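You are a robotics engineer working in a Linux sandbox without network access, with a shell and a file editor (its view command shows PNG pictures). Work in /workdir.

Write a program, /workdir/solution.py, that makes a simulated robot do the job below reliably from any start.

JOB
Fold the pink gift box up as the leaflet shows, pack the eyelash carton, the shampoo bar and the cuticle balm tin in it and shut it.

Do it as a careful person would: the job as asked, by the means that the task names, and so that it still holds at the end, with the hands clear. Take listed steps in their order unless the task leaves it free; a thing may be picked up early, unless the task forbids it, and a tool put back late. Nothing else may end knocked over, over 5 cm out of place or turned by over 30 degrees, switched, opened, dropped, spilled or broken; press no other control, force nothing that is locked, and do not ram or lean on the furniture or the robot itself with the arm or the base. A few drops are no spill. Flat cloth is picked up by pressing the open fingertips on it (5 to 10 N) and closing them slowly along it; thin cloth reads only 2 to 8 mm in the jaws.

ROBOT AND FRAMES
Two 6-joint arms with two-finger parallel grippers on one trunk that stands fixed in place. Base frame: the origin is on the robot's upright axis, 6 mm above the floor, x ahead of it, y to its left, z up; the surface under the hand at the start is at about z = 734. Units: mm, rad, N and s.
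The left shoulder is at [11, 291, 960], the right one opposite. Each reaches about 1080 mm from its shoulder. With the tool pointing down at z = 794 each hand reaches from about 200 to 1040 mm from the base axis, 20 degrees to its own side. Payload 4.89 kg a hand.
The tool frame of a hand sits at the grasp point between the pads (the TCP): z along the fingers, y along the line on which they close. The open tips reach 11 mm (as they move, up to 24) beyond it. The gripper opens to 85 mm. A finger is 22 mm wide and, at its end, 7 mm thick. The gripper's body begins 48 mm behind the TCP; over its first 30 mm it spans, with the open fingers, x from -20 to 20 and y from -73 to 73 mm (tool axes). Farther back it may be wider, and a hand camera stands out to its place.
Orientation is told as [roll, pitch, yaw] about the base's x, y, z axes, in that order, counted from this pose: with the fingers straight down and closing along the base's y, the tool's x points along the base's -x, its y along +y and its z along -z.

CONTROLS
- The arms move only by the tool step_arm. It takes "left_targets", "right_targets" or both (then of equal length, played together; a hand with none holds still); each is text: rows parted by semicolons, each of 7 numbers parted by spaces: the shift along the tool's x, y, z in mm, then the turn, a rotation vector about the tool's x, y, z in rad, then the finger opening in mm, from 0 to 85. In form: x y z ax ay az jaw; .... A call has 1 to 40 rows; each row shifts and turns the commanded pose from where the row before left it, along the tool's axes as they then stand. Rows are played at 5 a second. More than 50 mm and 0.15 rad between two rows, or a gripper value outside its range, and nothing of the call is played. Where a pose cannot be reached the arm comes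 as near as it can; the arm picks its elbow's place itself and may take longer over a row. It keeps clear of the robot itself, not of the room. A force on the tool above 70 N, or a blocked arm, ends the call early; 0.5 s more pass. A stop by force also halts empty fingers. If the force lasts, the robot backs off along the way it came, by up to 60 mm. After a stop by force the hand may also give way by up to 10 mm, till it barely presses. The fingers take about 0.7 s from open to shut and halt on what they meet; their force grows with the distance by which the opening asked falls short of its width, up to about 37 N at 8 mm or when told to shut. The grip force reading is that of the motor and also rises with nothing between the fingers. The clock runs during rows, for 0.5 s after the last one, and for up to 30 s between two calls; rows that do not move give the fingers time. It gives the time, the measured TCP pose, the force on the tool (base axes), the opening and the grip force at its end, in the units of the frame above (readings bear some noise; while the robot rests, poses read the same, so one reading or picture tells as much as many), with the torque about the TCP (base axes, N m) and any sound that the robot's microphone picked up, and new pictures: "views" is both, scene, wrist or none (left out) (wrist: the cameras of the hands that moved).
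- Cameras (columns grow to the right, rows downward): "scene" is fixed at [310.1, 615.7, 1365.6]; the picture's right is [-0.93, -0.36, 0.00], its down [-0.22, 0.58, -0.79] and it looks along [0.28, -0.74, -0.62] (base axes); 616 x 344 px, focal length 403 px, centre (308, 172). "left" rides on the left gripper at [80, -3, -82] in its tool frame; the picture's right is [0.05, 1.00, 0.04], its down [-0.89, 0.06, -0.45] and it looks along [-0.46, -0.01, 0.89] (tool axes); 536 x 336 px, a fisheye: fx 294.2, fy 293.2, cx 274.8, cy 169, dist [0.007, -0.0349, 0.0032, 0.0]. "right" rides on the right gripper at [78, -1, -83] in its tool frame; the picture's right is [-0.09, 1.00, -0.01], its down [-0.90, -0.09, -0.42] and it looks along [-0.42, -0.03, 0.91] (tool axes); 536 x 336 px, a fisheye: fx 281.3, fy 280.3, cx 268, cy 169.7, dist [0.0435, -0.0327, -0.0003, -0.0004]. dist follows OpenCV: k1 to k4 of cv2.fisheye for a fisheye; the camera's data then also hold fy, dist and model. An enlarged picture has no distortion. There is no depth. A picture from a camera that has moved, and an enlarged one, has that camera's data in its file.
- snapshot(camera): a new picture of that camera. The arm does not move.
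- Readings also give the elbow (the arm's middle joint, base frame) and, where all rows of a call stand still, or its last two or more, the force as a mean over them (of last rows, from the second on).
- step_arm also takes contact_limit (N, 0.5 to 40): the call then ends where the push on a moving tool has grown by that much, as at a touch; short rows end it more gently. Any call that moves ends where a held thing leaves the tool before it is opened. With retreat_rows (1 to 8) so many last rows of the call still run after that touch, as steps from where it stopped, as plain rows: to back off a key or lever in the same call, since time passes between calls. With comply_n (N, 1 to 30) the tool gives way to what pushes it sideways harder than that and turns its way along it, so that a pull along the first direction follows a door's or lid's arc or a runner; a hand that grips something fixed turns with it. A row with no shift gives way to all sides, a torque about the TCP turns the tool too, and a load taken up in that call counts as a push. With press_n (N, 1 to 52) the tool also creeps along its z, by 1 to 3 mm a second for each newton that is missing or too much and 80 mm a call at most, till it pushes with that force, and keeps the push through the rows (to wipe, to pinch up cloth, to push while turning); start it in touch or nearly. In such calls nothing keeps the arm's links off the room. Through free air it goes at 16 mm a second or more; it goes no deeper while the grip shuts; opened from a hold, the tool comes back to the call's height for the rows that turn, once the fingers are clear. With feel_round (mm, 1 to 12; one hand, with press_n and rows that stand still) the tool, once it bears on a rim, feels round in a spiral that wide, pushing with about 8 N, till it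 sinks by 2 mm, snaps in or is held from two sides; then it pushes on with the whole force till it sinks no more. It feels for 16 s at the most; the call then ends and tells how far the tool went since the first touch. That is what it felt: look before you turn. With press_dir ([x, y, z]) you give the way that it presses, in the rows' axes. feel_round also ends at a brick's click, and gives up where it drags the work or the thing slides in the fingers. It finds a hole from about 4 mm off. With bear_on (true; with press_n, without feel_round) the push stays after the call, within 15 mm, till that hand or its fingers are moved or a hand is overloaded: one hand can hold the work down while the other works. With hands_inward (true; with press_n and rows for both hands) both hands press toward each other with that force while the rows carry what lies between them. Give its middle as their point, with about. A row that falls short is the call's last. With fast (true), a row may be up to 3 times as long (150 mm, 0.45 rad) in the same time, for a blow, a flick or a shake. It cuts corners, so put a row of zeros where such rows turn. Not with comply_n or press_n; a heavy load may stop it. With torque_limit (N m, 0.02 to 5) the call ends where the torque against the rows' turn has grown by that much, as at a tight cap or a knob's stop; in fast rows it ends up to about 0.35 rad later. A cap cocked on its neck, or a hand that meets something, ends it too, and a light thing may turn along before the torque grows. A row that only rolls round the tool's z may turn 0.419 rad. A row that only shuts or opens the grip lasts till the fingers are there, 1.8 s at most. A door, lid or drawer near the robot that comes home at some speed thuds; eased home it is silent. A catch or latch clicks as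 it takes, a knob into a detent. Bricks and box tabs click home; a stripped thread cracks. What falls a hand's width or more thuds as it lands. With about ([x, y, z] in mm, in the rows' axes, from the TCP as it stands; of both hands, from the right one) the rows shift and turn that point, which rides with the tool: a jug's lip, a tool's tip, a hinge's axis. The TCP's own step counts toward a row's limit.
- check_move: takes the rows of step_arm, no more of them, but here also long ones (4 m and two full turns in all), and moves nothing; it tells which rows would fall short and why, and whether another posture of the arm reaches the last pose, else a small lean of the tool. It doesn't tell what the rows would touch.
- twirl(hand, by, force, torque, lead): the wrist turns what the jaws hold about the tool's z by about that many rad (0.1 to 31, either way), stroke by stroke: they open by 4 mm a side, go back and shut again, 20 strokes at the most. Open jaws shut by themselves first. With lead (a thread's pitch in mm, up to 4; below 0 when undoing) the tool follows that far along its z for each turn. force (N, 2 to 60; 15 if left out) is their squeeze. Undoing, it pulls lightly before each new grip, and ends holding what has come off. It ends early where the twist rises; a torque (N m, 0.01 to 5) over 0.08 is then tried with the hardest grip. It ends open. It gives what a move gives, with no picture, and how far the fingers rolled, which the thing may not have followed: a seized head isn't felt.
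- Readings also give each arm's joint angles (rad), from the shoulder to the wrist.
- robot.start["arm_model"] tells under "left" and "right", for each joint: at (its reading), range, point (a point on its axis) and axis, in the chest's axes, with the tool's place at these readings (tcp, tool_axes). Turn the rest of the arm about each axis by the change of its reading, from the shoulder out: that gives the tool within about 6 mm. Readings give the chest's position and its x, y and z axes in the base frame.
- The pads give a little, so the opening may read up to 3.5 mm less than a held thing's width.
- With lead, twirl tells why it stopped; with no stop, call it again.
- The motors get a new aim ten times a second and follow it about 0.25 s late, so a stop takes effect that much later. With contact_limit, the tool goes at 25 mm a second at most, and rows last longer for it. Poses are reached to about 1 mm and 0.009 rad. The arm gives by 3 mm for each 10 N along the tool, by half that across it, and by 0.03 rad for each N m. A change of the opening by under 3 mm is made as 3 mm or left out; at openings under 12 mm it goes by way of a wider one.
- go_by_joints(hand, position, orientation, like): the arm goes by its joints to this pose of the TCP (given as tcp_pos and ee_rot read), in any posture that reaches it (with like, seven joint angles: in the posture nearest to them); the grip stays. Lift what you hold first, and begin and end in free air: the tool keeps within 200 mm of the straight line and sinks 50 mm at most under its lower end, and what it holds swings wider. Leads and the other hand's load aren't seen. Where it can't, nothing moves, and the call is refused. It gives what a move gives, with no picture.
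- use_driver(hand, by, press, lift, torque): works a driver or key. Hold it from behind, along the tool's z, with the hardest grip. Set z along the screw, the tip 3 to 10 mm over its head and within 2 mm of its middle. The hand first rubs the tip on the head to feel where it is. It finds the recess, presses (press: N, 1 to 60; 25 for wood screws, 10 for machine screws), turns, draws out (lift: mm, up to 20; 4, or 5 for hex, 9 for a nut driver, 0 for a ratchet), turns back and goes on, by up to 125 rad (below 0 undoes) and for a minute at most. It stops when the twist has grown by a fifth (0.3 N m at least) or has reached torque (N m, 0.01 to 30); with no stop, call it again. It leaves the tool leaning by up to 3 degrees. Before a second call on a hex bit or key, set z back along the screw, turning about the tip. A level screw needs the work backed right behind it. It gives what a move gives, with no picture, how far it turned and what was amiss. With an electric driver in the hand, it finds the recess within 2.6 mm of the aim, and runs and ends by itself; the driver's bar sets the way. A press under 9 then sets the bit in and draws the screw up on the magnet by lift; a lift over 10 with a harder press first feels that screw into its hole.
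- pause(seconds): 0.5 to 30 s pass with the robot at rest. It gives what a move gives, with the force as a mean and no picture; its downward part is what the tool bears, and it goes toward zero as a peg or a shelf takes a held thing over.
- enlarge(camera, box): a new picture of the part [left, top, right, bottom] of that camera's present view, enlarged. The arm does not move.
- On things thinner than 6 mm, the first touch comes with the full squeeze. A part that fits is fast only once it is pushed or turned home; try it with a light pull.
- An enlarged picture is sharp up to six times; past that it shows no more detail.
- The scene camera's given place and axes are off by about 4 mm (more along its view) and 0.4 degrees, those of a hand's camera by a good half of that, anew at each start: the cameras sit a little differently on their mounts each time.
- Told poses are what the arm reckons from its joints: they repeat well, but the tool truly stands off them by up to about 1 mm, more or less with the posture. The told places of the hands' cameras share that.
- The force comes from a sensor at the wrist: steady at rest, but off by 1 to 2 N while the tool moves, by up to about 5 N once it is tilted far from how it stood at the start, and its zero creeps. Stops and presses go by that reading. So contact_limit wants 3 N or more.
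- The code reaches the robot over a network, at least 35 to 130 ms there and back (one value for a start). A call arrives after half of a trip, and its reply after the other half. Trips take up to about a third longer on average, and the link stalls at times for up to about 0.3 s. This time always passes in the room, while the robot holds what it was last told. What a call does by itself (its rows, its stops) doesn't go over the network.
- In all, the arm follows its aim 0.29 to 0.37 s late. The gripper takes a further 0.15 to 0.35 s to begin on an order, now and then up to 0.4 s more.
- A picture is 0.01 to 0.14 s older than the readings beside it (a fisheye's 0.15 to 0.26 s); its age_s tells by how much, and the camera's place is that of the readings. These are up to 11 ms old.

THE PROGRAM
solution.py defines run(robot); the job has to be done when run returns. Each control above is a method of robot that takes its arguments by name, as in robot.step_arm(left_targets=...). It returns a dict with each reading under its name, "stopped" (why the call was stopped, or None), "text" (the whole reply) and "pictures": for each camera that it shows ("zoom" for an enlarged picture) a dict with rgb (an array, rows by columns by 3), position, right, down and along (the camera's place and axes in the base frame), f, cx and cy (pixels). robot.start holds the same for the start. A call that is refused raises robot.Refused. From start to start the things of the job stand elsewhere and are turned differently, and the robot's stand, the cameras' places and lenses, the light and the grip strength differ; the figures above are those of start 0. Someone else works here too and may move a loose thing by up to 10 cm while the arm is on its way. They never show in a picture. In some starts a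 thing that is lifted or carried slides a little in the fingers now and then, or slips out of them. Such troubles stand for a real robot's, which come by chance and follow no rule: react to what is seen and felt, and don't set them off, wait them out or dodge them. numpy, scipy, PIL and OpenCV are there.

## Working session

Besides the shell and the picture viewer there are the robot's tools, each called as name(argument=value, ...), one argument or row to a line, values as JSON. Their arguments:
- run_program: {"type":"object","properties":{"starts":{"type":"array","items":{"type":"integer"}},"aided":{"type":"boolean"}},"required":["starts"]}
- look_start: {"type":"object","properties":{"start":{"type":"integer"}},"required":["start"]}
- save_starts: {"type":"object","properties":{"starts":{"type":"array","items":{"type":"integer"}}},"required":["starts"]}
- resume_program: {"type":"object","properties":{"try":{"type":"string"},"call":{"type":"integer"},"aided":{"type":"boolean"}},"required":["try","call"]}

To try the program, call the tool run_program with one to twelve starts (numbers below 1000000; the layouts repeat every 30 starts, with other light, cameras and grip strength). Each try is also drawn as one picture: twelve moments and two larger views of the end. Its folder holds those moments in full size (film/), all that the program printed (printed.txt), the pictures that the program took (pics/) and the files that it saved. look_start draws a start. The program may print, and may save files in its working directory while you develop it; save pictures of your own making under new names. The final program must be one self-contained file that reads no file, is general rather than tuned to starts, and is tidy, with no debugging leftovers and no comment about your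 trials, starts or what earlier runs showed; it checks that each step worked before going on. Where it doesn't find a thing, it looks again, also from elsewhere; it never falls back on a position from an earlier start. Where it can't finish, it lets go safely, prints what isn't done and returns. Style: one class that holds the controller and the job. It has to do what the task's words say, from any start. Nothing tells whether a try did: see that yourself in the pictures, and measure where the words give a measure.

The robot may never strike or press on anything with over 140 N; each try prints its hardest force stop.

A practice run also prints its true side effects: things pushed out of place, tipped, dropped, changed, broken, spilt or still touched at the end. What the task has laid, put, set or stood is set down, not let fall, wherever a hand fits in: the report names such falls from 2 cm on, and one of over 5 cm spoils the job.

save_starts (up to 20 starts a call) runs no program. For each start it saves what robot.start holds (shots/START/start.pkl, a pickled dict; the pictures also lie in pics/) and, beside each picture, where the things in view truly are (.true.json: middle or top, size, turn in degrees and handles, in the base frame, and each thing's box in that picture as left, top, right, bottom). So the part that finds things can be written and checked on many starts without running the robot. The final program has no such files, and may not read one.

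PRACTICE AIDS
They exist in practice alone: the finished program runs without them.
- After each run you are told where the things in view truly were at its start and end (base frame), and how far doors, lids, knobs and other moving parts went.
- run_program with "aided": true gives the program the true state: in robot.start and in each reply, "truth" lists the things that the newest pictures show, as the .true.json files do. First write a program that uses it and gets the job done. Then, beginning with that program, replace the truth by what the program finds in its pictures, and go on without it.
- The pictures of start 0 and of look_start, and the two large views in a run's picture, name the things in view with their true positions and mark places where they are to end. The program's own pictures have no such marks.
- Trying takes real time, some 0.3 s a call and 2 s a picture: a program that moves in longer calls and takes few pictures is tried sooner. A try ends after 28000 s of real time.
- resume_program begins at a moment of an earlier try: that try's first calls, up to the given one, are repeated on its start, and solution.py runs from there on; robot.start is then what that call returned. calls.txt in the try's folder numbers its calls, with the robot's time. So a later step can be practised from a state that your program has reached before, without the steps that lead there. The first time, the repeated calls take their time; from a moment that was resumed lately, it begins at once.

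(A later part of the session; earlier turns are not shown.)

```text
truly, at the start (base frame, mm): pink gift box middle [627.0, 119.0, 740.0], turned -88.0 degrees; eyelash carton middle [752.0, -147.0, 753.0], turned -173.0 degrees; pink gift box inside top [631.0, 119.0, 742.0], turned -88.0 degrees; shampoo bar middle [760.0, -217.0, 754.0], turned -5.0 degrees; cuticle balm tin middle [792.0, -305.0, 754.0], turned -166.0 degrees; pink gift box left outer wall middle [623.0, 241.0, 740.0], turned to -0.0 degrees (shut 90.0, open 0.0); pink gift box left wall top middle [622.0, 274.0, 740.0], turned to 0.0 degrees (shut 90.0, open 0.0); pink gift box left front ear middle [542.0, 229.0, 740.0], turned to -0.0 degrees (shut 90.0, open 0.0); pink gift box left back ear middle [706.0, 235.0, 740.0], turned to 0.0 degrees (shut 90.0, open 0.0); pink gift box front wall middle [544.0, 116.0, 740.0], turned to 0.0 degrees (shut 90.0, open 0.0); pink gift box back wall middle [711.0, 121.0, 740.0], turned to -0.0 degrees (shut 90.0, open 0.0); pink gift box left inner wall middle [621.0, 307.0, 740.0], turned to 0.0 degrees (shut 90.0, open 0.0); pink gift box left lid wing middle [790.0, 228.0, 740.0], turned to 0.0 degrees (shut 90.0, open 0.0); pink gift box lid middle [793.0, 124.0, 740.0], turned to -0.0 degrees (shut 90.0, open 0.0); pink gift box right outer wall middle [632.0, -4.0, 740.0], turned to -0.0 degrees (shut 90.0, open 0.0); pink gift box right front ear middle [549.0, 2.0, 740.0], turned to -0.0 degrees (shut 90.0, open 0.0)
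truly, at the end (base frame, mm): pink gift box middle [642.0, 122.0, 740.0], turned -92.0 degrees; eyelash carton middle [640.0, 119.0, 750.0], turned -92.0 degrees; pink gift box inside top [646.0, 122.0, 742.0], turned -92.0 degrees; shampoo bar middle [640.0, 95.0, 768.0], turned -5.0 degrees; cuticle balm tin middle [646.0, 152.0, 767.0], turned -122.0 degrees; pink gift box left wall top middle [645.0, 212.0, 799.0], turned to 93.5 degrees (shut 90.0, open 0.0); pink gift box right wall top middle [638.0, 32.0, 799.0], turned to 91.6 degrees (shut 90.0, open 0.0); pink gift box left front ear middle [615.0, 213.0, 769.0], turned to 89.5 degrees (shut 90.0, open 0.0); pink gift box right front ear middle [607.0, 33.0, 769.0], turned to 89.5 degrees (shut 90.0, open 0.0); pink gift box left outer wall middle [645.0, 215.0, 770.0], turned to 89.5 degrees (shut 90.0, open 0.0); pink gift box right outer wall middle [638.0, 28.0, 770.0], turned to 89.5 degrees (shut 90.0, open 0.0); pink gift box left inner wall middle [645.0, 208.0, 770.0], turned to 85.8 degrees (shut 90.0, open 0.0); pink gift box left lid wing middle [646.0, 203.0, 775.0], turned to 91.6 degrees (shut 90.0, open 0.0); pink gift box right inner wall middle [638.0, 35.0, 770.0], turned to 87.7 degrees (shut 90.0, open 0.0); pink gift box right lid wing middle [639.0, 40.0, 775.0], turned to 91.7 degrees (shut 90.0, open 0.0); pink gift box left back ear middle [675.0, 211.0, 768.0], turned to 89.5 degrees (shut 90.0, open 0.0)
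truly, parts that move: pink gift box left outer wall turns from 90 (shut) to 0 (open) degrees: -0 at the start, -0 to 90.5 on the way, 89.5 at the end; pink gift box left wall top turns from 90 (shut) to 0 (open) degrees: 0 at the start, -0.1 to 98.4 on the way, 93.5 at the end; pink gift box left front ear turns from 90 (shut) to 0 (open) degrees: -0 at the start, -28.6 to 151.9 on the way, 89.5 at the end; pink gift box left back ear turns from 90 (shut) to 0 (open) degrees: 0 at the start, -27.9 to 147.7 on the way, 89.5 at the end; pink gift box front wall turns from 90 (shut) to 0 (open) degrees: 0 at the start, 0 to 147.2 on the way, 89.3 at the end; pink gift box back wall turns from 90 (shut) to 0 (open) degrees: -0 at the start, -0 to 146.6 on the way, 91.1 at the end; pink gift box left inner wall turns from 90 (shut) to 0 (open) degrees: 0 at the start, 0 to 109.2 on the way, 85.8 at the end; pink gift box left lid wing turns from 90 (shut) to 0 (open) degrees: 0 at the start, -0.7 to 155.5 on the way, 91.6 at the end
The box is folded, packed and shut.

start 78028: the program ran to its end; ended at 997 s after 549 calls; force stops 0; side effects: none; picture: runs/071_start78028/film.png
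truly, at the start (base frame, mm): pink gift box middle [721.0, 281.0, 747.0], turned -87.0 degrees; eyelash carton middle [769.0, -182.0, 759.0], turned -27.0 degrees; pink gift box inside top [725.0, 281.0, 749.0], turned -87.0 degrees; shampoo bar middle [821.0, -122.0, 761.0], turned -173.0 degrees; cuticle balm tin middle [880.0, -56.0, 760.0], turned -49.0 degrees; pink gift box front wall middle [638.0, 277.0, 747.0], turned to 0.0 degrees (shut 90.0, open 0.0); pink gift box left front ear middle [634.0, 390.0, 747.0], turned to -0.0 degrees (shut 90.0, open 0.0); pink gift box left outer wall middle [715.0, 404.0, 747.0], turned to -0.0 degrees (shut 90.0, open 0.0); pink gift box right front ear middle [645.0, 163.0, 747.0], turned to -0.0 degrees (shut 90.0, open 0.0); pink gift box left wall top middle [714.0, 436.0, 747.0], turned to 0.0 degrees (shut 90.0, open 0.0); pink gift box right outer wall middle [727.0, 158.0, 747.0], turned to -0.0 degrees (shut 90.0, open 0.0); pink gift box back wall middle [805.0, 285.0, 747.0], turned to -0.0 degrees (shut 90.0, open 0.0); pink gift box left inner wall middle [712.0, 469.0, 747.0], turned to 0.0 degrees (shut 90.0, open 0.0); pink gift box left back ear middle [798.0, 398.0, 747.0], turned to 0.0 degrees (shut 90.0, open 0.0); pink gift box right wall top middle [729.0, 125.0, 747.0], turned to 0.0 degrees (shut 90.0, open 0.0); pink gift box right back ear middle [809.0, 171.0, 747.0], turned to 0.0 degrees (shut 90.0, open 0.0)
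truly, at the end (base frame, mm): pink gift box middle [736.0, 285.0, 747.0], turned -90.0 degrees; eyelash carton middle [742.0, 294.0, 756.0], turned 90.0 degrees; pink gift box inside top [740.0, 285.0, 749.0], turned -90.0 degrees; shampoo bar middle [736.0, 260.0, 774.0], turned 180.0 degrees; cuticle balm tin middle [744.0, 320.0, 772.0], turned -20.0 degrees; pink gift box right wall top middle [737.0, 195.0, 806.0], turned to 92.7 degrees (shut 90.0, open 0.0); pink gift box left wall top middle [735.0, 376.0, 806.0], turned to 93.5 degrees (shut 90.0, open 0.0); pink gift box right front ear middle [706.0, 195.0, 776.0], turned to 89.5 degrees (shut 90.0, open 0.0); pink gift box left front ear middle [705.0, 375.0, 776.0], turned to 89.5 degrees (shut 90.0, open 0.0); pink gift box right outer wall middle [737.0, 192.0, 777.0], turned to 89.5 degrees (shut 90.0, open 0.0); pink gift box left outer wall middle [735.0, 379.0, 777.0], turned to 89.5 degrees (shut 90.0, open 0.0); pink gift box right inner wall middle [737.0, 199.0, 777.0], turned to 86.6 degrees (shut 90.0, open 0.0); pink gift box right lid wing middle [737.0, 204.0, 782.0], turned to 91.1 degrees (shut 90.0, open 0.0); pink gift box left inner wall middle [735.0, 372.0, 777.0], turned to 85.8 degrees (shut 90.0, open 0.0); pink gift box left lid wing middle [736.0, 367.0, 782.0], turned to 92.4 degrees (shut 90.0, open 0.0); pink gift box right back ear middle [766.0, 195.0, 775.0], turned to 89.5 degrees (shut 90.0, open 0.0)
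truly, parts that move: pink gift box front wall turns from 90 (shut) to 0 (open) degrees: 0 at the start, 0 to 149.9 on the way, 89.3 at the end; pink gift box left front ear turns from 90 (shut) to 0 (open) degrees: -0 at the start, -40.4 to 153.9 on the way, 89.5 at the end; pink gift box left outer wall turns from 90 (shut) to 0 (open) degrees: -0 at the start, -0 to 90.5 on the way, 89.5 at the end; pink gift box right front ear turns from 90 (shut) to 0 (open) degrees: -0 at the start, -40.4 to 151.6 on the way, 89.5 at the end; pink gift box left wall top turns from 90 (shut) to 0 (open) degrees: 0 at the start, -0.2 to 98.8 on the way, 93.5 at the end; pink gift box right outer wall turns from 90 (shut) to 0 (open) degrees: -0 at the start, -0 to 90.5 on the way, 89.5 at the end; pink gift box back wall turns from 90 (shut) to 0 (open) degrees: -0 at the start, -0 to 146.8 on the way, 91.1 at the end; pink gift box left inner wall turns from 90 (shut) to 0 (open) degrees: 0 at the start, 0 to 109.8 on the way, 85.8 at the end
The box is folded, packed and shut.
```

```bash
cd /workdir && ls && ls tries 2>/dev/null | tail -30; cat src/a_base.py
```

```text
__pycache__
bak
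e1.py
e10.py
e11.py
e12.py
e13.py
e14.py
e15.py
e16.py
e17.py
e2.py
e20.py
e21.py
e22.py
e23.py
e3.py
e4.py
e5.py
e6.py
e7.py
e8.py
e9.py
final.sh
geo.py
last.sh
lib.py
mk.sh
mont.py
pics
poses.py
pr.sh
reach.py
rect.py
res.sh
runs
shots
solution.py
src
start0
t.py
t_full.py
tr.py
vis.py
"""Folds the pink gift box, packs the three goods in it and shuts it.

The box frame has its origin on the table under the middle of the box floor, X toward
the lid, Y to the left and Z up. A hand, or a side of the box, is +1 (left) or -1 (right);
an end of the box is +1 (back) or -1 (front). Lengths are in mm and angles in degrees.
"""
import re

import cv2
import numpy as np
from scipy.optimize import least_squares
from scipy.spatial.transform import Rotation

HAND = {1: 'left', -1: 'right'}
DOWN = np.diag([-1.0, 1.0, -1.0])
MOUNTS = [('mount', s, k) for s in HAND for k in range(6)]
BACK, FRONT = ('wall', 1), ('wall', -1)
TABLE_HEIGHT = 734
CARD = 2.8
EAR_BENT_BACK = -80
LID_CREASE = np.array([55, 0, 60.4])


def sin(angle):
    return np.sin(np.radians(angle))


def cos(angle):
    return np.cos(np.radians(angle))


def bearing(x, y):
    return np.degrees(np.arctan2(y, x))


def wrapped(angle, period=360):
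    return (angle + period / 2) % period - period / 2


def unit(vector):
    return vector / np.linalg.norm(vector, axis=-1, keepdims=True)


def turn(axis, angle):
    return Rotation.from_euler(axis, angle, degrees=True).as_matrix()


def tip_length(jaw):
    """How far the fingertips reach beyond the TCP at this opening."""
    return 24 + 57.15 * (np.sqrt(1 - (sin(-5.9) + jaw / 114.3) ** 2) - cos(5.9))


def blank_panels():
    """The flat blank: {panel: (parent, a point of its crease, the crease's axis, convex outline)}."""
    def whole(half):
        return half + [(x, -y) for x, y in half[::-1]]

    panels = {'floor': (None, (0, 0), (0, 0), whole([(-54, 93.2), (54, 93.2)]))}
    for end in (1, -1):
        panels['wall', end] = ('floor', (54 * end, 0), (0, -end), whole([(54 * end, 90), (112.7 * end, 90)]))
    panels['lid'] = (('wall', 1), (113, 0), (0, -1), whole([(113, 82), (217.6, 82)]))
    panels['tuck'] = ('lid', (217.6, 0), (0, -1), whole([(217.6, 77), (252, 77), (264.5, 71.5), (270.7, 58)]))
    for s in HAND:
        def flap(parent, y, outline, end=1):
            return parent, (0, s * y), (s, 0), np.array(outline) * [end, s]

        for end in (1, -1):
            panels['ear', s, end] = flap(('wall', end), 90,
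                                         [(57, 90), (57, 136), (61, 139.5), (95, 139.5), (109, 115), (110, 90)], end)
        panels['outer', s] = flap('floor', 93.2, [(-55.5, 93.2), (55.5, 93.2), (55.5, 152.3), (-55.5, 152.3)])
        panels['top', s] = flap(('outer', s), 152.3, [(-51.5, 152.3), (51.5, 152.3), (51.5, 159.2), (-51.5, 159.2)])
        panels['inner', s] = flap(('top', s), 159.2, [(-51.5, 159.2), (51.5, 159.2), (48.5, 217), (-48.5, 217)])
        for end in (1, -1):
            panels['tab', s, end] = flap(('inner', s), 217, [(19, 217), (38, 217), (37, 220), (20, 220)], end)
        panels['wing', s] = flap('lid', 82, [(116, 82), (119, 93), (125, 104), (135, 114), (147, 123), (161, 132),
                                             (194, 132), (211.5, 82)])
    return panels


PANELS = blank_panels()


def panel_edges():
    """The panels' sides as half planes, and points along them: (panel, x, y, outward x, outward y, is a cut edge)."""
    sides, points = np.zeros((len(PANELS), 8, 3)), []
    for index, (panel, (_, _, _, outline)) in enumerate(PANELS.items()):
        corners = np.array(outline, float)
        creases = [(np.array(point), np.abs(axis[::-1])) for key, (parent, point, axis, _) in PANELS.items()
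                   if parent and panel in (key, parent) and key[0] != 'tab']
        for side, (a, b) in enumerate(zip(corners, np.roll(corners, -1, axis=0))):
            outward = unit((b - a)[::-1] * [1, -1])
            outward *= np.sign(outward @ (a - corners.mean(axis=0)))
            sides[index, side] = [*outward, -outward @ a]
            cut = all(abs((a - point) @ across) + abs((b - point) @ across) > 1 for point, across in creases)
            count, bulge = round(np.linalg.norm(b - a) / 7), outward * (0.6 if cut else 1.9)
            points += [(index, *a + (b - a) * (k + 0.5) / count + bulge, *outward, cut) for k in range(count)]
    return sides, np.array(points)


SIDES, EDGES = panel_edges()


def panel_frames(state):
    """For each panel, the turn and the shift that take it from the flat blank into the base frame."""
    folds = Rotation.from_rotvec([np.radians(state[panel]) * np.array([*axis, 0])
                                  for panel, (_, _, axis, _) in PANELS.items()]).as_matrix()
    frames = {None: (turn('z', state['yaw']), place_of(state) + [0, 0, CARD / 2])}
    for fold, (panel, (parent, point, _, _)) in zip(folds, PANELS.items()):
        rot, shift = frames[parent]
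        frames[panel] = rot @ fold, shift + (rot - rot @ fold)[:, :2] @ point
    return [np.array([frames[panel][part] for panel in PANELS]) for part in (0, 1)]


def box_outline(state, eye, in_sight=False):
    """Points round the card's faces that are turned to the eye; with `in_sight`, also the
    directions along and out of the outline there, and which of the points show as an edge."""
    rots, shifts = panel_frames(state)
    owner = EDGES[:, 0].astype(int)
    eyes = np.einsum('pji,pj->pi', rots, eye - shifts)
    flat = np.c_[EDGES[:, 1:3], np.sign(eyes[owner, 2]) * CARD / 2]
    points = np.einsum('nij,nj->ni', rots[owner], flat) + shifts[owner]
    if not in_sight:
        return points

    def card_met(ends):
        rays = (ends - eye) @ rots
        share = -eyes[:, 2:] / (rays[..., 2] + 1e-9)
        met = eyes[:, None] + rays * share[..., None] + [0, 0, 1]
        return np.where((SIDES @ met.transpose(0, 2, 1)).max(axis=1) < 1, share, np.inf).min(axis=0)

    outward = np.einsum('nij,nj->ni', rots[owner, :, :2], EDGES[:, 3:5])
    along, sight = np.cross(rots[owner, :, 2], outward), unit(points - eye)
    aside = unit(np.cross(along, sight))
    aside *= np.sign(np.sum(aside * outward, axis=1, keepdims=True))
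    shows_its_cut = EDGES[:, 5] * np.sum(outward * sight, axis=1) < -0.4
    return points, along, aside, (card_met(points) > 1) & (shows_its_cut | np.isinf(card_met(points + 2.5 * aside)))


def place_of(state):
    return np.array([state['x'], state['y'], state['z']])


def camera(state, picture):
    """The place and the axes of a picture's camera, put right by what is known of its mount."""
    axes = np.array([picture['right'], picture['down'], picture['along']], float).T
    mount = np.array([state.get(('mount', picture.get('hand'), k), 0.0) for k in range(6)])
    return picture['position'] + axes @ mount[:3], axes @ cv2.Rodrigues(mount[3:] / 500)[0]


def project(state, picture, points):
    eye, axes = camera(state, picture)
    seen = (points - eye) @ axes
    flat = seen[..., :2] / np.maximum(seen[..., 2:], 1)
    if 'dist' in picture:
        radius = np.linalg.norm(flat, axis=-1, keepdims=True) + 1e-9
        angle = np.arctan(radius)
        flat = flat * angle * np.polyval([*picture['dist'][::-1], 1], angle ** 2) / radius
    return flat * [picture['f'], picture.get('fy', picture['f'])] + [picture['cx'], picture['cy']]


def sample(image, pixels, outside=0.0):
    return cv2.remap(image, np.clip(pixels, -9, 9999).astype(np.float32), None, cv2.INTER_LINEAR,
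                     borderValue=(outside,) * 3)


def pinkness(rgb):
    return rgb @ np.float32([0.35, -1, 0.65]) / (rgb.mean(axis=-1) + 25)


def pink_edges(_, rgb):
    """How steeply the pink ends, along strips of colours (strip, side by side, outward, rgb)."""
    return -np.gradient(pinkness(rgb.mean(axis=1)), axis=1) / 0.012


def find_edges(state, picture, reach):
    """Looks for an outline within `reach` pixels: gives the points' numbers, their normals, how far
    out along these the edges lie, and how many points should have shown."""
    points, along, aside, shown = state['outline'](state, camera(state, picture)[0], True)
    pixels = project(state, picture, points)
    shown &= np.all((pixels > 4) & (pixels < np.array(picture['rgb'].shape[1::-1]) - 5), axis=1)
    numbers = np.flatnonzero(shown)
    if not len(numbers):
        return numbers, np.zeros((0, 2)), np.zeros(0), 0
    crowded = np.linalg.norm(pixels[numbers, None] - pixels[numbers], axis=2) < 4
    numbers = numbers[~np.tril(crowded, -2).any(axis=1)]
    pixels = pixels[numbers]
    tangent = unit(project(state, picture, (points + along)[numbers]) - pixels)
    normal = tangent[:, ::-1] * [1, -1]
    normal *= np.sign(np.sum(normal * (project(state, picture, (points + aside)[numbers]) - pixels), axis=1))[:, None]
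    steps = np.arange(-reach - 2, reach + 3)
    strips = (pixels[:, None, None] + tangent[:, None, None] * np.array([-2, 0, 2])[:, None, None]
              + normal[:, None, None] * steps[:, None])
    colours = sample(picture['smooth'], strips.reshape(len(numbers), -1, 2))
    profile = state['contrast'](state, colours.reshape(len(numbers), 3, -1, 3))
    before, here, after = profile[:, 1:-3], profile[:, 2:-2], profile[:, 3:-1]
    peaks = np.where((here > 1) & (here >= before) & (here > after), here / (1 + (steps[2:-2] / reach) ** 2), 0)
    found = np.flatnonzero(peaks.max(axis=1) > 0)
    best = found, peaks[found].argmax(axis=1)
    offset = best[1] - reach + (after - before)[best] / (2 * (2 * here - before - after)[best])
    return numbers[found], normal[found], np.sum(pixels * normal, axis=1)[found] + offset, len(numbers)


def agreement(state, pictures):
    """How many points of an outline lie on an edge in the pictures, and how many should."""
    edges = [find_edges(state, picture, 2) for picture in pictures]
    return np.array([(len(numbers), due) for numbers, _, _, due in edges]).sum(axis=0)


def is_seen(state, pictures, share=0.5):
    hits, due = agreement(state, pictures)
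    return hits > max(share * due, 20)


def fit(state, pictures, spread, reaches):
    """The state whose outline lies best on the pictures' edges; `spread` tells how far each value may be off."""
    def moved(steps):
        return {**state, **{key: state[key] + step * spread[key] for key, step in zip(spread, steps)}}

    def misses(steps):
        trial, parts = moved(steps), [2 * steps]
        for picture, (numbers, normal, distance, _) in zip(pictures, edges):
            pixels = project(trial, picture, state['outline'](trial, camera(trial, picture)[0])[numbers])
            miss = np.sum(pixels * normal, axis=1) - distance
            parts.append(np.sign(miss) * reach / 4 * np.sqrt(np.log1p((4 * miss / reach) ** 2)))
        return np.concatenate(parts)

    steps = np.zeros(len(spread))
    for reach in reaches:
        edges = [find_edges(moved(steps), picture, reach) for picture in pictures]
        steps = least_squares(misses, steps, method='lm', ftol=1e-3).x
    return moved(steps)


def search(state, pictures, span, swing, step):
    """The box's likeliest place within `span` and `swing`: pink just inside its outline, none just outside."""
    line = np.arange(-span, span + 1, step)
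    shifts = np.stack(np.meshgrid(line, line, 0), axis=-1).reshape(-1, 1, 3)
    yaws = state['yaw'] + np.arange(-swing, swing + 1, step / 3)
    scores = np.zeros((len(yaws), len(shifts)))
    for picture in pictures:
        pink = cv2.GaussianBlur(pinkness(picture['smooth']), (0, 0), 1.5)
        for score, yaw in zip(scores, yaws):
            points, _, aside, shown = box_outline({**state, 'yaw': yaw}, camera(state, picture)[0], True)
            probes = [(points + way * step * aside)[shown][::3] + shifts for way in (-0.7, 0.7)]
            inside, outside = (sample(pink, project(state, picture, probe), np.nan) for probe in probes)
            score += np.nansum(np.clip((inside - outside) / 0.04, -1, 1), axis=1)
    yaw, shift = np.unravel_index(scores.argmax(), scores.shape)
    return {**state, 'x': state['x'] + shifts[shift, 0, 0], 'y': state['y'] + shifts[shift, 0, 1], 'yaw': yaws[yaw]}


def teal(rgb):
    return (rgb[..., 1] - rgb[..., 0] - np.abs(rgb[..., 2] - rgb[..., 1]) / 2) / (rgb.mean(axis=-1) + 25) / 0.35


def dark(rgb):
    return -np.log(rgb.mean(axis=-1) + 25)


BAR = dict(name='shampoo bar', round=False, length=70, width=48, height=19, bevel=0.7,
           colour=teal, likeness=0.9, likeness_in_box=1.3, room=7, squeeze=8)
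TIN = dict(name='cuticle balm tin', round=True, length=49, width=49, height=17, bevel=2.2,
           colour=None, likeness=0.4, likeness_in_box=0.55, room=20, squeeze=8)
CARTON = dict(name='eyelash carton', round=False, length=96, width=46, height=16, bevel=0.6,
              colour=dark, likeness=0.75, likeness_in_box=0.95, room=8, squeeze=3.3)
ITEM_SPREAD = {'x': 5, 'y': 5, 'z': 3, 'heading': 8, 'length': 5, 'width': 3, 'height': 1.5}


def item_edges(item, rgb):
    """As pink_edges, for one of the goods."""
    slope = -np.gradient((item['colour'] or dark)(rgb.mean(axis=1)), axis=1)
    return slope / 0.04 if item['colour'] else np.abs(slope) / 0.015


def item_outline(item, eye, in_sight=False):
    """As box_outline, for a block or a round tin that lies flat."""
    if item['round']:
        outward = np.c_[cos(np.arange(40) * 9), sin(np.arange(40) * 9), np.zeros(40)]
        points = outward * item['width'] / 2
    else:
        outward = np.repeat([[1, 0, 0], [0, 1, 0], [-1, 0, 0], [0, -1, 0]], 10, axis=0)
        points = outward + outward[:, [1, 0, 2]] * np.tile(np.linspace(-0.8, 0.8, 10), 4)[:, None]
        points = points * [item['length'] / 2, item['width'] / 2, 0]
    rot = turn('z', item['heading'])
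    points, outward = (points - item['bevel'] * outward) @ rot.T + place_of(item), outward @ rot.T
    points[np.sum(outward * (points - eye), axis=1) > 0, 2] += item['height']
    return (points, np.cross([0, 0, 1], outward), outward, np.ones(40, bool)) if in_sight else points


def edge_directions(image, faint):
    """The direction of the edges in an image, whatever their sign and strength, as two channels."""
    down, right = np.gradient(image)
    return np.dstack([right ** 2 - down ** 2, 2 * right * down]) / (right ** 2 + down ** 2 + faint ** 2)[..., None]


def spot(item, pictures, span):
    """Where within `span` the pictures, laid on the plane of an item's top, are most like it; and how much."""
    line = np.arange(-span - 76, span + 77, 2.0)
    plane = np.dstack(np.meshgrid(line, line, item['height'])) + place_of(item)
    evidence = 0
    for picture in pictures:
        top = sample(picture['smooth'], project(item, picture, plane), np.nan)
        colour = np.gradient(item['colour'](top) if item['colour'] else np.zeros(top.shape[:2]))
        steps = np.dstack(colour) / (np.hypot(*colour)[..., None] + 0.15)
        evidence = evidence + np.nan_to_num(np.dstack([edge_directions(dark(top), 0.02), steps])) / len(pictures)
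    best, found = -np.inf, item
    grid = np.dstack(np.meshgrid(line[:77] + span, line[:77] + span))
    for heading in [0] if item['round'] else range(0, 180, 9):
        if item['round']:
            beyond = np.linalg.norm(grid, axis=2) - item['width'] / 2 + 2
        else:
            beyond = (np.abs(grid @ turn('z', heading)[:2, :2]) - [item['length'] / 2, item['width'] / 2]).max(axis=2)
        band = np.exp(-(beyond / 4) ** 2)[..., None]
        model = np.dstack([edge_directions(beyond, 0.1), *np.gradient(-beyond)]) * band / band.sum()
        _, score, _, (x, y) = cv2.minMaxLoc(cv2.matchTemplate(np.float32(evidence), np.float32(model), cv2.TM_CCORR))
        if score > best:
            best = score
            found = {**item, 'x': item['x'] + 2 * x - span, 'y': item['y'] + 2 * y - span, 'heading': heading}
    return found, best


class GiftBoxJob:
    def __init__(self, robot):
        self.robot = robot
        self.reading = dict(robot.start)
        self.aim = {s: self.pose(s) for s in HAND}
        self.jaw = {s: float(np.clip(self.width(s), 0, 85)) for s in HAND}
        self.zero = {s: np.zeros(3) for s in HAND}
        self.holding = None
        self.pinned = {}
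        self.way_out = {}
        self.known = dict.fromkeys([*PANELS, *MOUNTS, 'x', 'y', 'z', 'yaw'], 0.0)
        self.known.update(outline=box_outline, contrast=pink_edges)
        self.hints = []
        self.stopped_at = None
        self.clicks = 0

    @property
    def origin(self):
        return place_of(self.known)

    @property
    def axes(self):
        return turn('z', self.known['yaw'])

    # ---- readings and poses ----

    def note(self, reply):
        self.reading.update(reply)
        self.clicks += ''.join(re.findall(r'heard:.*', reply.get('text', ''))).count('click')
        return reply

    def pose(self, s):
        rot = Rotation.from_euler('xyz', self.reading[HAND[s] + '_ee_rot']).as_matrix()
        return np.array(self.reading[HAND[s] + '_tcp_pos'], float), rot @ DOWN

    def width(self, s):
        return self.reading[HAND[s] + '_gripper_width']

    def force(self, s):
        """The force on a hand, in box axes."""
        return self.axes.T @ np.array(self.reading[HAND[s] + '_contact_force'], float)

    def to_base(self, s, point):
        """A point of the box frame, its Y counted toward side s, in the base frame."""
        return self.origin + self.axes @ (np.array(point, float) * [1, s, 1])

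    def to_box(self, s, point):
        return self.axes.T @ (point - self.origin) * [1, s, 1]

    def tip(self, s, pad=0):
        """Where the fingertips are in the box frame, Y counted toward the hand's side."""
        place, rot = self.pose(s)
        return self.to_box(s, place + rot @ [0, s * pad * self.jaw[s] / 2, tip_length(self.jaw[s])])

    @staticmethod
    def shoulder(s):
        return np.array([60.0, 420.0 * s, 960.0])

    def from_shoulder(self, s, point):
        return np.linalg.norm((point - self.shoulder(s))[:2])

    def posture(self, s, place, rot):
        """For a pose: how much farther the arm could stretch, and how far its last joint is rolled."""
        wrist = place - 242 * rot[:, 2] - self.shoulder(s)
        swing = bearing(*wrist[:2]) + s * np.degrees(np.arcsin(min(1, 133 / np.hypot(*wrist[:2]))))
        across = np.array([-sin(swing), cos(swing), 0])
        link = unit(np.cross(rot[:, 2], across))
        spare = 817 - np.linalg.norm(wrist - 100 * link + 133 * s * across)
        return spare, bearing(link @ -rot[:, 0], link @ rot[:, 1])

    def reachable(self, s, point, rot, jaw=0, pad=0):
        """The pose with the fingertips at a point, leaned and rolled no more than the arm needs."""
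        offset = np.array([0, s * pad * jaw / 2, tip_length(jaw)])
        for _ in range(70):
            spare, roll = self.posture(s, point - rot @ offset, rot)
            if spare < 8:
                axis = unit(np.cross((self.shoulder(s) - point + 266 * rot[:, 2]) * [1, 1, 0], rot[:, 2]))
                rot = Rotation.from_rotvec(axis * np.radians(0.5)).as_matrix() @ rot
            elif abs(roll) > 171:
                rot = rot @ turn('z', -np.sign(roll))
            else:
                break
        return point - rot @ offset, rot, jaw

    def at(self, s, point, out=0, back=0, spin=0, jaw=0, pad=0):
        """The pose of hand s with its fingertips at a point of the box frame.

        Y and the angles are mirrored for the right hand. The wrist leans `out` to the hand's own
        side and `back` to the front of the box. At `spin` 0 the hand's camera is at the front, at
        -90 on the outside. `pad` (+1, -1) puts the edge of one pad at the point.
        """
        rot = self.axes @ turn('x', -s * out) @ turn('y', -back) @ turn('z', s * spin) @ DOWN
        return self.reachable(s, self.to_base(s, point), rot, jaw, pad)

    def shifted(self, s, shift, jaw=None):
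        """The aim of a hand, shifted in the box frame (Y toward the hand's side)."""
        place, rot = self.aim[s]
        jaw = self.jaw[s] if jaw is None else jaw
        return self.reachable(s, place + rot[:, 2] * tip_length(jaw) + self.to_base(s, shift) - self.origin, rot, jaw)

    # ---- motion ----

    def wait(self, seconds):
        self.note(self.robot.pause(seconds=seconds))

    def go(self, s, *poses, step=35, tries=4, **options):
        """Moves a hand through (place, rot, jaw) poses; tells whether it got to the last one.

        A call that ends because card slid off the fingers, or a row fell short, is taken up again.
        """
        self.pinned.pop(s, None)
        rows, (was, was_rot) = [], self.aim[s]
        for place, rot, jaw in poses:
            twist = Rotation.from_matrix(was_rot.T @ rot).as_rotvec()
            count = int(np.ceil(max(1, np.linalg.norm(place - was) / step, np.linalg.norm(twist) / 0.14) - 1e-6))
            for share in np.arange(1, count + 1) / count:
                turned = was_rot @ Rotation.from_rotvec(twist * share).as_matrix()
                rows.append((was + (place - was) * share, turned, jaw))
            was, was_rot = place, rot
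        for first in range(0, len(rows), 40):
            reply = self.play(s, rows[first:first + 40], **options)
            if reply['stopped'] and -s in self.pinned:
                self.play(-s, [self.pinned[-s]])
            if reply['stopped'] and 'left the tool' not in reply['stopped']:
                return False
            if reply['stopped'] or 'short by' in reply['text']:
                row = re.search(r'row (\d+)', reply['stopped'] or reply['text'])
                rest = rows[min(first + (int(row.group(1)) if row else 40), len(rows) - 1):]
                return tries > 1 and self.go(s, *rest, step=step, tries=tries - 1, **options)
        return True

    def play(self, s, rows, **options):
        """One call of step_arm through poses that lie a row apart."""
        lines = []
        for place, rot, jaw in rows:
            was, was_rot = self.aim[s]
            numbers = [*was_rot.T @ (place - was), *Rotation.from_matrix(was_rot.T @ rot).as_rotvec(), jaw]
            lines.append(' '.join('%.5f' % number for number in numbers))
            self.aim[s], self.jaw[s] = (place, rot), jaw
        reply = self.note(self.robot.step_arm(**{HAND[s] + '_targets': ';'.join(lines)}, **options))
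        if reply['stopped']:
            self.stopped_at = self.pose(s)[0]
            self.aim = {hand: self.pose(hand) for hand in HAND}
        elif 'short by' in reply['text']:
            self.aim[s] = self.pose(s)
        return reply

    def stand_aside(self, s):
        """Lets go of the box and waits on the hand's own side of it, clear of the other arm's shoulder."""
        for y in range(200, 401, 20):
            if self.from_shoulder(-s, self.to_base(s, (-40, y, 0))) > 350:
                break
        self.go(s, *self.way_out.pop(s, []), self.at(s, (-40, y, 130), 25, 10, -45))

    def press(self, s, way, push):
        """Comes down along a way that ends 10 mm over the card, and keeps bearing on it."""
        self.go(s, *way)
        self.way_out[s] = way[::-1]
        free = self.force(s)[2]
        self.go(s, self.shifted(s, (0, 0, -18)), step=5)
        for _ in range(3):
            missing = push - (self.force(s)[2] - free)
            if missing < 3:
                break
            self.go(s, self.shifted(s, (0, 0, -min(missing / 2.6, 7))), step=5)
        self.pinned[s] = (*self.aim[s], self.jaw[s])

    def hold_floor(self, s, x=3, y=25, out=28, back=7, spin=-90, push=30):
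        """Pins the box floor to the table with the shut fingers."""
        def pose(x, y, z):
            return self.at(s, (x, y, z), out, back, spin)

        touch = CARD + np.abs(pose(x, y, 0)[1][2, :2]) @ [11, 4.7]
        self.go(s, *self.way_out.pop(s, [])[:2])
        self.press(s, [pose(min(x, -15), y + 35, 110), pose(x, y, 30), pose(x, y, touch + 10)], push)

    def hold_by_back_wall(self, s):
        """Pins the floor clear of the front wall's swing; the hand leans on the lid only once the box is fast."""
        self.hold_floor(s, 25, 3, 37, 24, 0, 36)
        place, rot = self.aim[s]
        self.go(s, self.at(s, self.to_box(s, place + rot[:, 2] * tip_length(0)) - [0, 0, 2], 37, 9))
        self.pinned[s] = (*self.aim[s], 0)

    def hold_by_raised_side(self, s):
        """Pins the floor with the hand's camera turned clear of the half-raised side wall."""
        self.hold_floor(s, 1, 19, 25, 10, -45)

    def hold_rim(self, s, y=99):
        """Holds the box down by the top of the hand's own side wall, by default clear of the lid's swing."""
        self.press(s, [self.at(s, (-15, *point), 26, 12, -90) for point in ((125, 110), (y, 85), (y, 70))], 24)

    def slide(self, way):
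        """Slides the box away from the robot, toward a point far ahead between the arms."""
        s = self.nearer_hand(0, 0)
        self.pinned.clear()
        self.swap(s, self.hold_floor)
        ahead = unit([1200, 0, self.known['z']] - self.origin)
        self.go(s, self.shifted(s, self.to_box(s, self.origin + (way + 6) * ahead)), step=4)
        self.known['x'], self.known['y'], _ = self.origin + way * ahead
        self.way_out[s] = [self.shifted(s, (-6, 0, 25)), self.shifted(s, (-25, 35, 120))]
        self.inspect(-s)

    def table_reaches_past_flap(self, s):
        """Feels whether a finger has table to bear on beyond the end of the hand's own side flap."""
        def pose(z):
            return self.at(s, (-20, 245, z), spin=-45)

        self.stand_aside(s)
        self.go(s, pose(60), pose(35))
        self.go(s, pose(-8), step=3, contact_limit=4)
        height = self.tip(s)[2]
        self.go(s, pose(60))
        return height > -4

    def make_room(self):
        """Slides the box till neither wrist is cramped by its shoulder and the flaps are clear of the table's edge."""
        way = max(least - self.from_shoulder(s, self.to_base(s, point))
                  for s in HAND for point, least in (((0, 0, 0), 470), ((-40, 345, 0), 295)))
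        if way > 20:
            self.slide(min(way, 110))
        for _ in range(2):
            if abs(self.known['yaw']) < 15 or self.table_reaches_past_flap(1 if self.known['yaw'] > 0 else -1):
                return
            self.slide(35)
```

```bash
cd /workdir && cat src/c_fold.py; cat src/f_job.py; cat mk.sh final.sh pr.sh res.sh
```

```text
    # ---- folding ----

    def feel_table(self, s, pose_at, pad):
        """The height to aim at for the fingertip to bear lightly on the table under pose_at(z)."""
        self.go(s, pose_at(10))
        self.zero[s] = self.force(s)
        self.go(s, pose_at(-8), step=2, contact_limit=4)
        return self.tip(s, pad)[2] - 2

    def bear_on_edge(self, s, pose_at, outward, past, push):
        """Sets a pad against a flap's edge; gives how far past it pose_at(past) has to aim."""
        self.go(s, pose_at(-4), pose_at(past), step=3)
        for _ in range(3):
            missing = push - (self.force(s) - self.zero[s]) @ outward
            if missing < 1:
                break
            past += min(missing / 1.5, 3)
            self.go(s, pose_at(past))
        return past

    def lift_back_wall(self, s):
        """Rubs the lid up off the table by a wing's edge, then pulls the back wall up by it."""
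        def edge(past, z, a=0):
            radius = 93.3 - past
            point = 113 + radius * cos(a), 97 - 0.15 * past, z + radius * sin(a)
            return self.at(s, point, 0, 0.8 * a - 5, -73, 50, 1)

        def fork(a, away=0):
            radius = np.interp(a, [0, 30, 60], [143, 135, 130]) + away
            return self.at(s, (54 + radius * cos(a), 100, max(6, radius * sin(a))), 8,
                           np.interp(a, [20, 60], [-8, -20]), -80, 85, 1)

        self.go(s, self.at(s, (130, 130, 130), 0, 5, -73, 50), edge(-10, 40))
        table = self.feel_table(s, lambda z: edge(-10, z), 1)
        past = self.bear_on_edge(s, lambda past: edge(past, table), [1, 0, 0], 7, 10.5)
        self.go(s, *(edge(past, table, a) for a in [*range(1, 10), *range(10, 51, 2)]))
        self.go(s, edge(-12, table, 50), fork(20, 28), fork(0, 16), step=20)
        self.go(s, *map(fork, range(0, 126, 5)), step=12)
        self.go(s, fork(110, 5), fork(100, 45), self.at(s, (60, 200, 180), 8, -5, -80, 85, 1), step=20)

    def crease_back_wall(self, s):
        """Bends the wall far over and waits, so that it springs back to upright."""
        def push(a):
            return self.at(s, (59 + 50 * cos(a), 35, 5 + 50 * sin(a)), 30, -10, -90)

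        self.go(s, self.at(s, (60, 210, 130), 10, 10, -90), self.at(s, (165, 170, 70), 10, 0, -90),
                self.at(s, (165, 35, 50), 30, -10, -90))
        self.go(s, *map(push, range(80, 141, 10)), push(152), step=12)
        self.wait(6)
        self.go(s, *map(push, range(130, 79, -10)), self.at(s, (140, 35, 60), 30, -10, -90), step=15)
        self.go(s, self.at(s, (140, 200, 110), 15, 0, -90))
        self.stand_aside(s)

    def raise_back_wall(self, s):
        if self.known[BACK] < 50:
            self.lift_back_wall(s)
        self.crease_back_wall(s)

    def lift_front_wall(self, s):
        def edge(past, z, a=0):
            return self.at(s, (-54 - 58.4 * cos(a) - 1.4 * sin(a) + past, 25, z + 58.4 * sin(a)), 0, 5, -90, 50, -1)

        self.go(s, self.at(s, (-110, 100, 150), 0, 5, -90, 50), edge(-10, 60))
        table = self.feel_table(s, lambda z: edge(-10, z), -1)
        past = self.bear_on_edge(s, lambda past: edge(past, table), [-1, 0, 0], 10, 14)
        self.go(s, *(edge(past, table, a) for a in [*range(1, 20), *range(20, 50, 2)]))
        self.go(s, edge(-12, 45), edge(-12, 80), step=15)

    def crease_front_wall(self, s):
        def push(a):
            return self.at(s, (-65 - 48 * cos(a), 55, 2 + 48 * sin(a)), 25)

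        self.go(s, self.at(s, (-135, 55, 80), 25), self.at(s, (-135, 55, 7), 25), step=20)
        self.go(s, *map(push, range(10, 141, 10)), push(153), step=10)
        self.wait(6)
        self.go(s, *map(push, range(120, 49, -10)), self.at(s, (-110, 55, 40), 25), self.at(s, (-110, 100, 110), 25))

    def fold_ear(self, s, end):
        """Folds an ear in, far enough for it to spring back to square."""
        def pose(x, y, z, out, back=10):
            return self.at(s, (end * x, y, z), out if end > 0 else 35, back if end > 0 else 0)

        def round_ear(radius, angle, z, out):
            return pose(55 - radius * sin(angle), 90 + radius * cos(angle), z, out)

        behind = min(self.known['ear', s, end], -14) - 32
        self.go(s, pose(10, 175, 60, 35), round_ear(85, -23, 25, 35), round_ear(80, behind / 2 - 8, 24, 36),
                round_ear(72, behind + 12, 21, 41), round_ear(49, behind, 18, 48))
        self.go(s, round_ear(43, behind / 2 - 8, 18, 50), pose(66, 127, 18, 51), pose(48, 124, 18, 51),
                pose(33, 113, 16, 51), pose(25, 96, 14, 45), pose(24, 58, 14, 45, 15), step=8)
        self.wait(6)
        self.go(s, pose(24, 110, 14, 45), pose(10, 160, 30, 35), step=15)

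    def nudge_walls(self, s):
        """Pushes the back and front walls upright: only then does a side wall close over their ears."""
        for end in (1, -1):
            def pose(x, y, out=45):
                return self.at(s, (end * x, y, 35), out if end > 0 else 25)

            self.go(s, pose(10, 175, 30), pose(88, 170, 30), pose(88, 75))
            self.go(s, pose(65.5, 75), pose(80, 75), step=5)
            self.go(s, pose(88, 75), pose(88, 170, 30))

    def lift_side_edge(self, s):
        def edge(past, z, a=0):
            return self.at(s, (0, 159.2 + (57.8 - past) * cos(a), z + (57.8 - past) * sin(a)), 5, 0, 0, 50, 1)

        self.go(s, edge(-10, 50))
        table = self.feel_table(s, lambda z: edge(-10, z), 1)
        past = self.bear_on_edge(s, lambda past: edge(past, table), [0, s, 0], 7, 11)
        self.go(s, *(edge(past, table, a) for a in [*range(1, 10), *range(10, 52, 2)]))
        self.go(s, edge(-15, 55), step=15)

    def raise_side(self, s):
        def fork(a, away=0):
            radius = np.interp(a, [0, 30, 60], [118, 111, 106]) + away
            return self.at(s, (0, 93.2 + radius * cos(a), max(4, radius * sin(a))), 20, min(0.4 * a, 18), 0, 50, 1)

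        if self.known['outer', s] + self.known['inner', s] < 10:
            self.lift_side_edge(s)
        self.go(s, fork(20, 30), fork(0, 18), step=20)
        self.go(s, *map(fork, range(0, 106, 5)), step=10)
        self.go(s, *map(fork, range(100, 49, -10)), fork(50, 50), step=20)

    def crease_side(self, s):
        """Bends the inner wall over the ears; the fingertip slides away from the top, so both creases there bend."""
        def pose(y, z, out=0):
            return self.at(s, (0, y, z), out, 14)

        self.go(s, pose(205, 140, 15), pose(215, 100, 20), pose(200, 60, 28))
        self.go(s, pose(160, 62, 28), pose(130, 75, 22), pose(110, 80, 15), pose(90, 80, 10), step=8)
        self.go(s, pose(76, 77, 8), pose(66, 68, 6), pose(59, 54, 4), pose(56, 41), pose(56, 31), step=5)
        self.wait(3)
        self.go(s, pose(55, 55, 4), pose(58, 75, 8), pose(80, 120, 15), step=8)
        self.go(s, pose(170, 130, 20))

    def lock_side(self, s):
        """The outer finger sets the side wall upright, the inner one rolls it in.

        Leaning the shut jaws out lifts the tabs over the floor; leaning them in draws the tabs into their slots.
        """
        def outer(y, z, out, jaw):
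            return self.at(s, (0, y, z), out, 14, 0, jaw, 1)

        def inner(y, z, out=0):
            return self.at(s, (0, y, z), out, 14, 0, (98 - y) / cos(out), -1)

        def pinch(jaw, out=0):
            return self.at(s, (0, 95.5 - self.width(s) / 2, 20), out, 14, 0, jaw)

        self.go(s, outer(205, 120, 20, 45), outer(195, 20, 28, 45))
        self.go(s, outer(140, 22, 42, 45), outer(126, 37, 45, 45), outer(112, 46, 43, 52), outer(96, 49, 37, 60),
                step=6)
        self.go(s, inner(45, 72, 30), inner(43, 54, 20), inner(51, 34, 8), inner(64, 24), inner(73, 22), step=5)
        for jaw in (21, 16, 10, 0):
            self.go(s, pinch(jaw))
        for out in (8, 12, 15):
            if self.width(s) > 12:
                self.go(s, pinch(0, out / 2), pinch(0, out))
                self.go(s, pinch(0, out / 2), pinch(0))
        self.go(s, pinch(0, -4), pinch(0, -8))
        self.go(s, pinch(30, -8))
        self.go(s, self.at(s, (0, 90, 25), 0, 14, 0, 30), self.at(s, (0, 90, 85), 0, 14, 0, 30), step=15)
        self.go(s, self.at(s, (-30, 130, 120), 10, 14, 0, 30))

    def seat_side(self, s):
        """Presses a locked side wall home."""
        def pose(z):
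            return self.at(s, (0, 86, z), 0, 14)

        self.go(s, pose(85))
        self.go(s, pose(70), pose(49), step=4)
        self.go(s, pose(85), self.at(s, (-30, 130, 120), 10, 14))

    # ---- the job ----

    def nearer_hand(self, x, y):
        return min(HAND, key=lambda s: np.linalg.norm(self.to_base(s, (x, y, 0)) - self.shoulder(s)))

    def swap(self, s, hold, *where):
        """Hand s takes over the holding of the box."""
        self.holding = s, hold, where
        self.keep_hold()

    def holds(self, s):
        return s in self.pinned and self.force(s)[2] > 10

    def keep_hold(self):
        """Takes hold anew if the box is not held, and sees with the other hand that it has stayed in place."""
        s, hold, where = self.holding
        for _ in range(4):
            if not self.holds(s):
                self.stand_aside(s)
                self.stand_aside(-s)
                hold(s, *where)
                self.inspect(-s)
        if not self.holds(s):
            raise RuntimeError('the box could not be held down')

    def fold(self, s, move, expected, least):
        """Makes a move till the panels that it folds are seen to stand at `least` degrees, all told."""
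        for _ in range(3):
            self.keep_hold()
            move(s)
            self.inspect(s, expected)
            if sum(self.known[panel] for panel, angle in expected.items() if angle > 0) >= least:
                return
        raise RuntimeError('the card did not stay folded')

    def fold_end_walls(self):
        s = self.nearer_hand(210, 130)
        if np.linalg.norm(self.to_base(-s, (-190, 170, 200)) - self.shoulder(s)) < 300:
            s = -s
        self.swap(-s, self.hold_floor, -35, 60, 30, 35, -15)
        self.fold(s, self.raise_back_wall, {BACK: 82, 'lid': 10, ('ear', 1, 1): -12, ('ear', -1, 1): -12}, 78)
        self.make_room()
        s = self.nearer_hand(-150, 0)
        self.pinned.clear()
        self.swap(-s, self.hold_by_back_wall)
        self.fold(s, self.lift_front_wall, {FRONT: 20}, 10)
        self.fold(s, self.crease_front_wall, {FRONT: 87, ('ear', 1, -1): -18, ('ear', -1, -1): -18}, 75)

    def fold_ears(self):
        first = self.nearer_hand(-150, 0)
        for s in (first, -first):
            self.swap(-s, self.hold_floor)
            ears = [('ear', s, 1), ('ear', s, -1)]
            for _ in range(3):
                self.keep_hold()
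                for _, _, end in ears:
                    self.fold_ear(s, end)
                self.known.update(dict.fromkeys(ears, EAR_BENT_BACK))
                self.inspect(s, *({ear: 88} for ear in ears))
                ears = [ear for ear in ears if self.known[ear] < 65]
                if not ears:
                    break
            else:
                raise RuntimeError('an ear did not stay folded')

    def close_side(self, s):
        """Rolls a raised side wall in till it stands by itself and both its tabs have clicked home."""
        self.fold(s, self.crease_side, {('outer', s): 45, ('top', s): 52, ('inner', s): 27}, 90)
        square = dict.fromkeys([('outer', s), ('top', s), ('inner', s)], 90)
        self.clicks = 0
        for _ in range(3):
            self.keep_hold()
            self.lock_side(s)
            self.inspect(s, square)
            if self.known['outer', s] < 75:
                self.clicks = 0
                self.nudge_walls(s)
                continue
            self.seat_side(s)
            if self.clicks >= 2:
                break
        if self.known['outer', s] < 75:
            raise RuntimeError('a side wall did not lock')
        self.known.update({**square, ('ear', s, 1): 90, ('ear', s, -1): 90})

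    def fold_side_walls(self):
        """Raises both side walls, then rolls both in."""
        lead = self.nearer_hand(210, 130)
        for s, hold in ((-lead, self.hold_floor), (lead, self.hold_by_raised_side)):
            self.swap(-s, hold)
            if s == lead:
                self.nudge_walls(s)
            self.fold(s, self.raise_side, {('outer', s): 44, ('inner', s): 15}, 42)
        self.close_side(lead)
        self.swap(lead, self.hold_floor)
        self.close_side(-lead)

    def fold_lid_flaps(self):
        last = self.nearer_hand(210, 130)
        self.pinned.clear()
        for s in (-last, last):
            self.swap(-s, self.hold_rim)
            self.fold(s, self.fold_wing, {('wing', s): 93}, 82)
        s = self.nearer_hand(80, 0)
        self.swap(-s, self.hold_rim)
        self.fold(s, self.crease_tuck, {'lid': -26, 'tuck': 55}, 40)

    def pack_goods(self):
        self.pinned.clear()
        self.swap(1, self.hold_rim, 95)
        self.pack(-1, CARTON, 0, 0, CARD, spin=-90, lean=0)
        self.pack(-1, BAR, -7, 25, CARD + CARTON['height'], spin=0)
        self.pack(-1, TIN, 0, -24, CARD + CARTON['height'], spin=-55)

    def shut_box(self):
        s = self.nearer_hand(80, 0)
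        self.pinned.clear()
        self.swap(-s, self.hold_rim)
        self.fold(s, self.shut_lid, {'lid': 90, 'tuck': 90}, 165)
        self.stand_aside(-s)

    def run(self):
        steps = {'finding the box': self.find_blank,
                 'folding up the back and front walls': self.fold_end_walls,
                 'folding the ears in': self.fold_ears,
                 'locking the side walls': self.fold_side_walls,
                 "folding the lid's wings and tuck flap": self.fold_lid_flaps,
                 'packing the goods': self.pack_goods,
                 'shutting the box': self.shut_box}
        for number, step in enumerate(steps.values()):
            try:
                step()
            except (RuntimeError, self.robot.Refused) as reason:
                print(f'Stopped: {reason}. Not done: {"; ".join(list(steps)[number:])}.')
                break
        else:
            print('The box is folded, packed and shut.')
        for s in sorted(HAND, key=lambda hand: hand in self.pinned):
            self.set_down(s)
            self.stand_aside(s)
#!/bin/bash
cd /workdir; cat src/[a-y]_*.py src/z_dev.py "$@" > solution.py; python3 -m py_compile solution.py
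#!/bin/bash
cd /workdir; cat src/[a-y]_*.py > solution.py; printf "\n\ndef run(robot):\n    GiftBoxJob(robot).run()\n" >> solution.py
#!/bin/bash
# pr.sh run [regex] : only the odd parts of the logs
R='!\[[0-9]+\].{0,75}|NOLOCK|RELOOK|NOTIN|NOTFOUND|PUTFAILED|pick FAILED.{0,12}|Stopped.{0,60}'
for d in /workdir/runs/${1}_*; do echo -n "$(basename $d): "; grep -oE "${2:-$R}" $d/log.txt | sed 's/ hand): the held thing left the tool;/ lt/; s/stopped in //; s/(left/L/; s/(right/R/' | grep -vE 'lt  @(lock_side|shut_lid)|click, click @lock' | uniq | tr '\n' ' ' | cut -c1-${3:-900} | tr -d '\n'; echo; done
#!/bin/bash
# res.sh try call : builds solution.py from t.py (def go(d)) with the state saved at that call
cd /workdir; python3 - "$1" "$2" <<'P'
import sys
open('/tmp/res.py','w').write(open('t.py').read()+'\ndef run(robot):\n    d=D(robot);d.resume(%r);main(d)\n'%open('runs/%s/k%03d.pkl'%(sys.argv[1],int(sys.argv[2])),'rb').read())
P
./mk.sh /tmp/res.py
```

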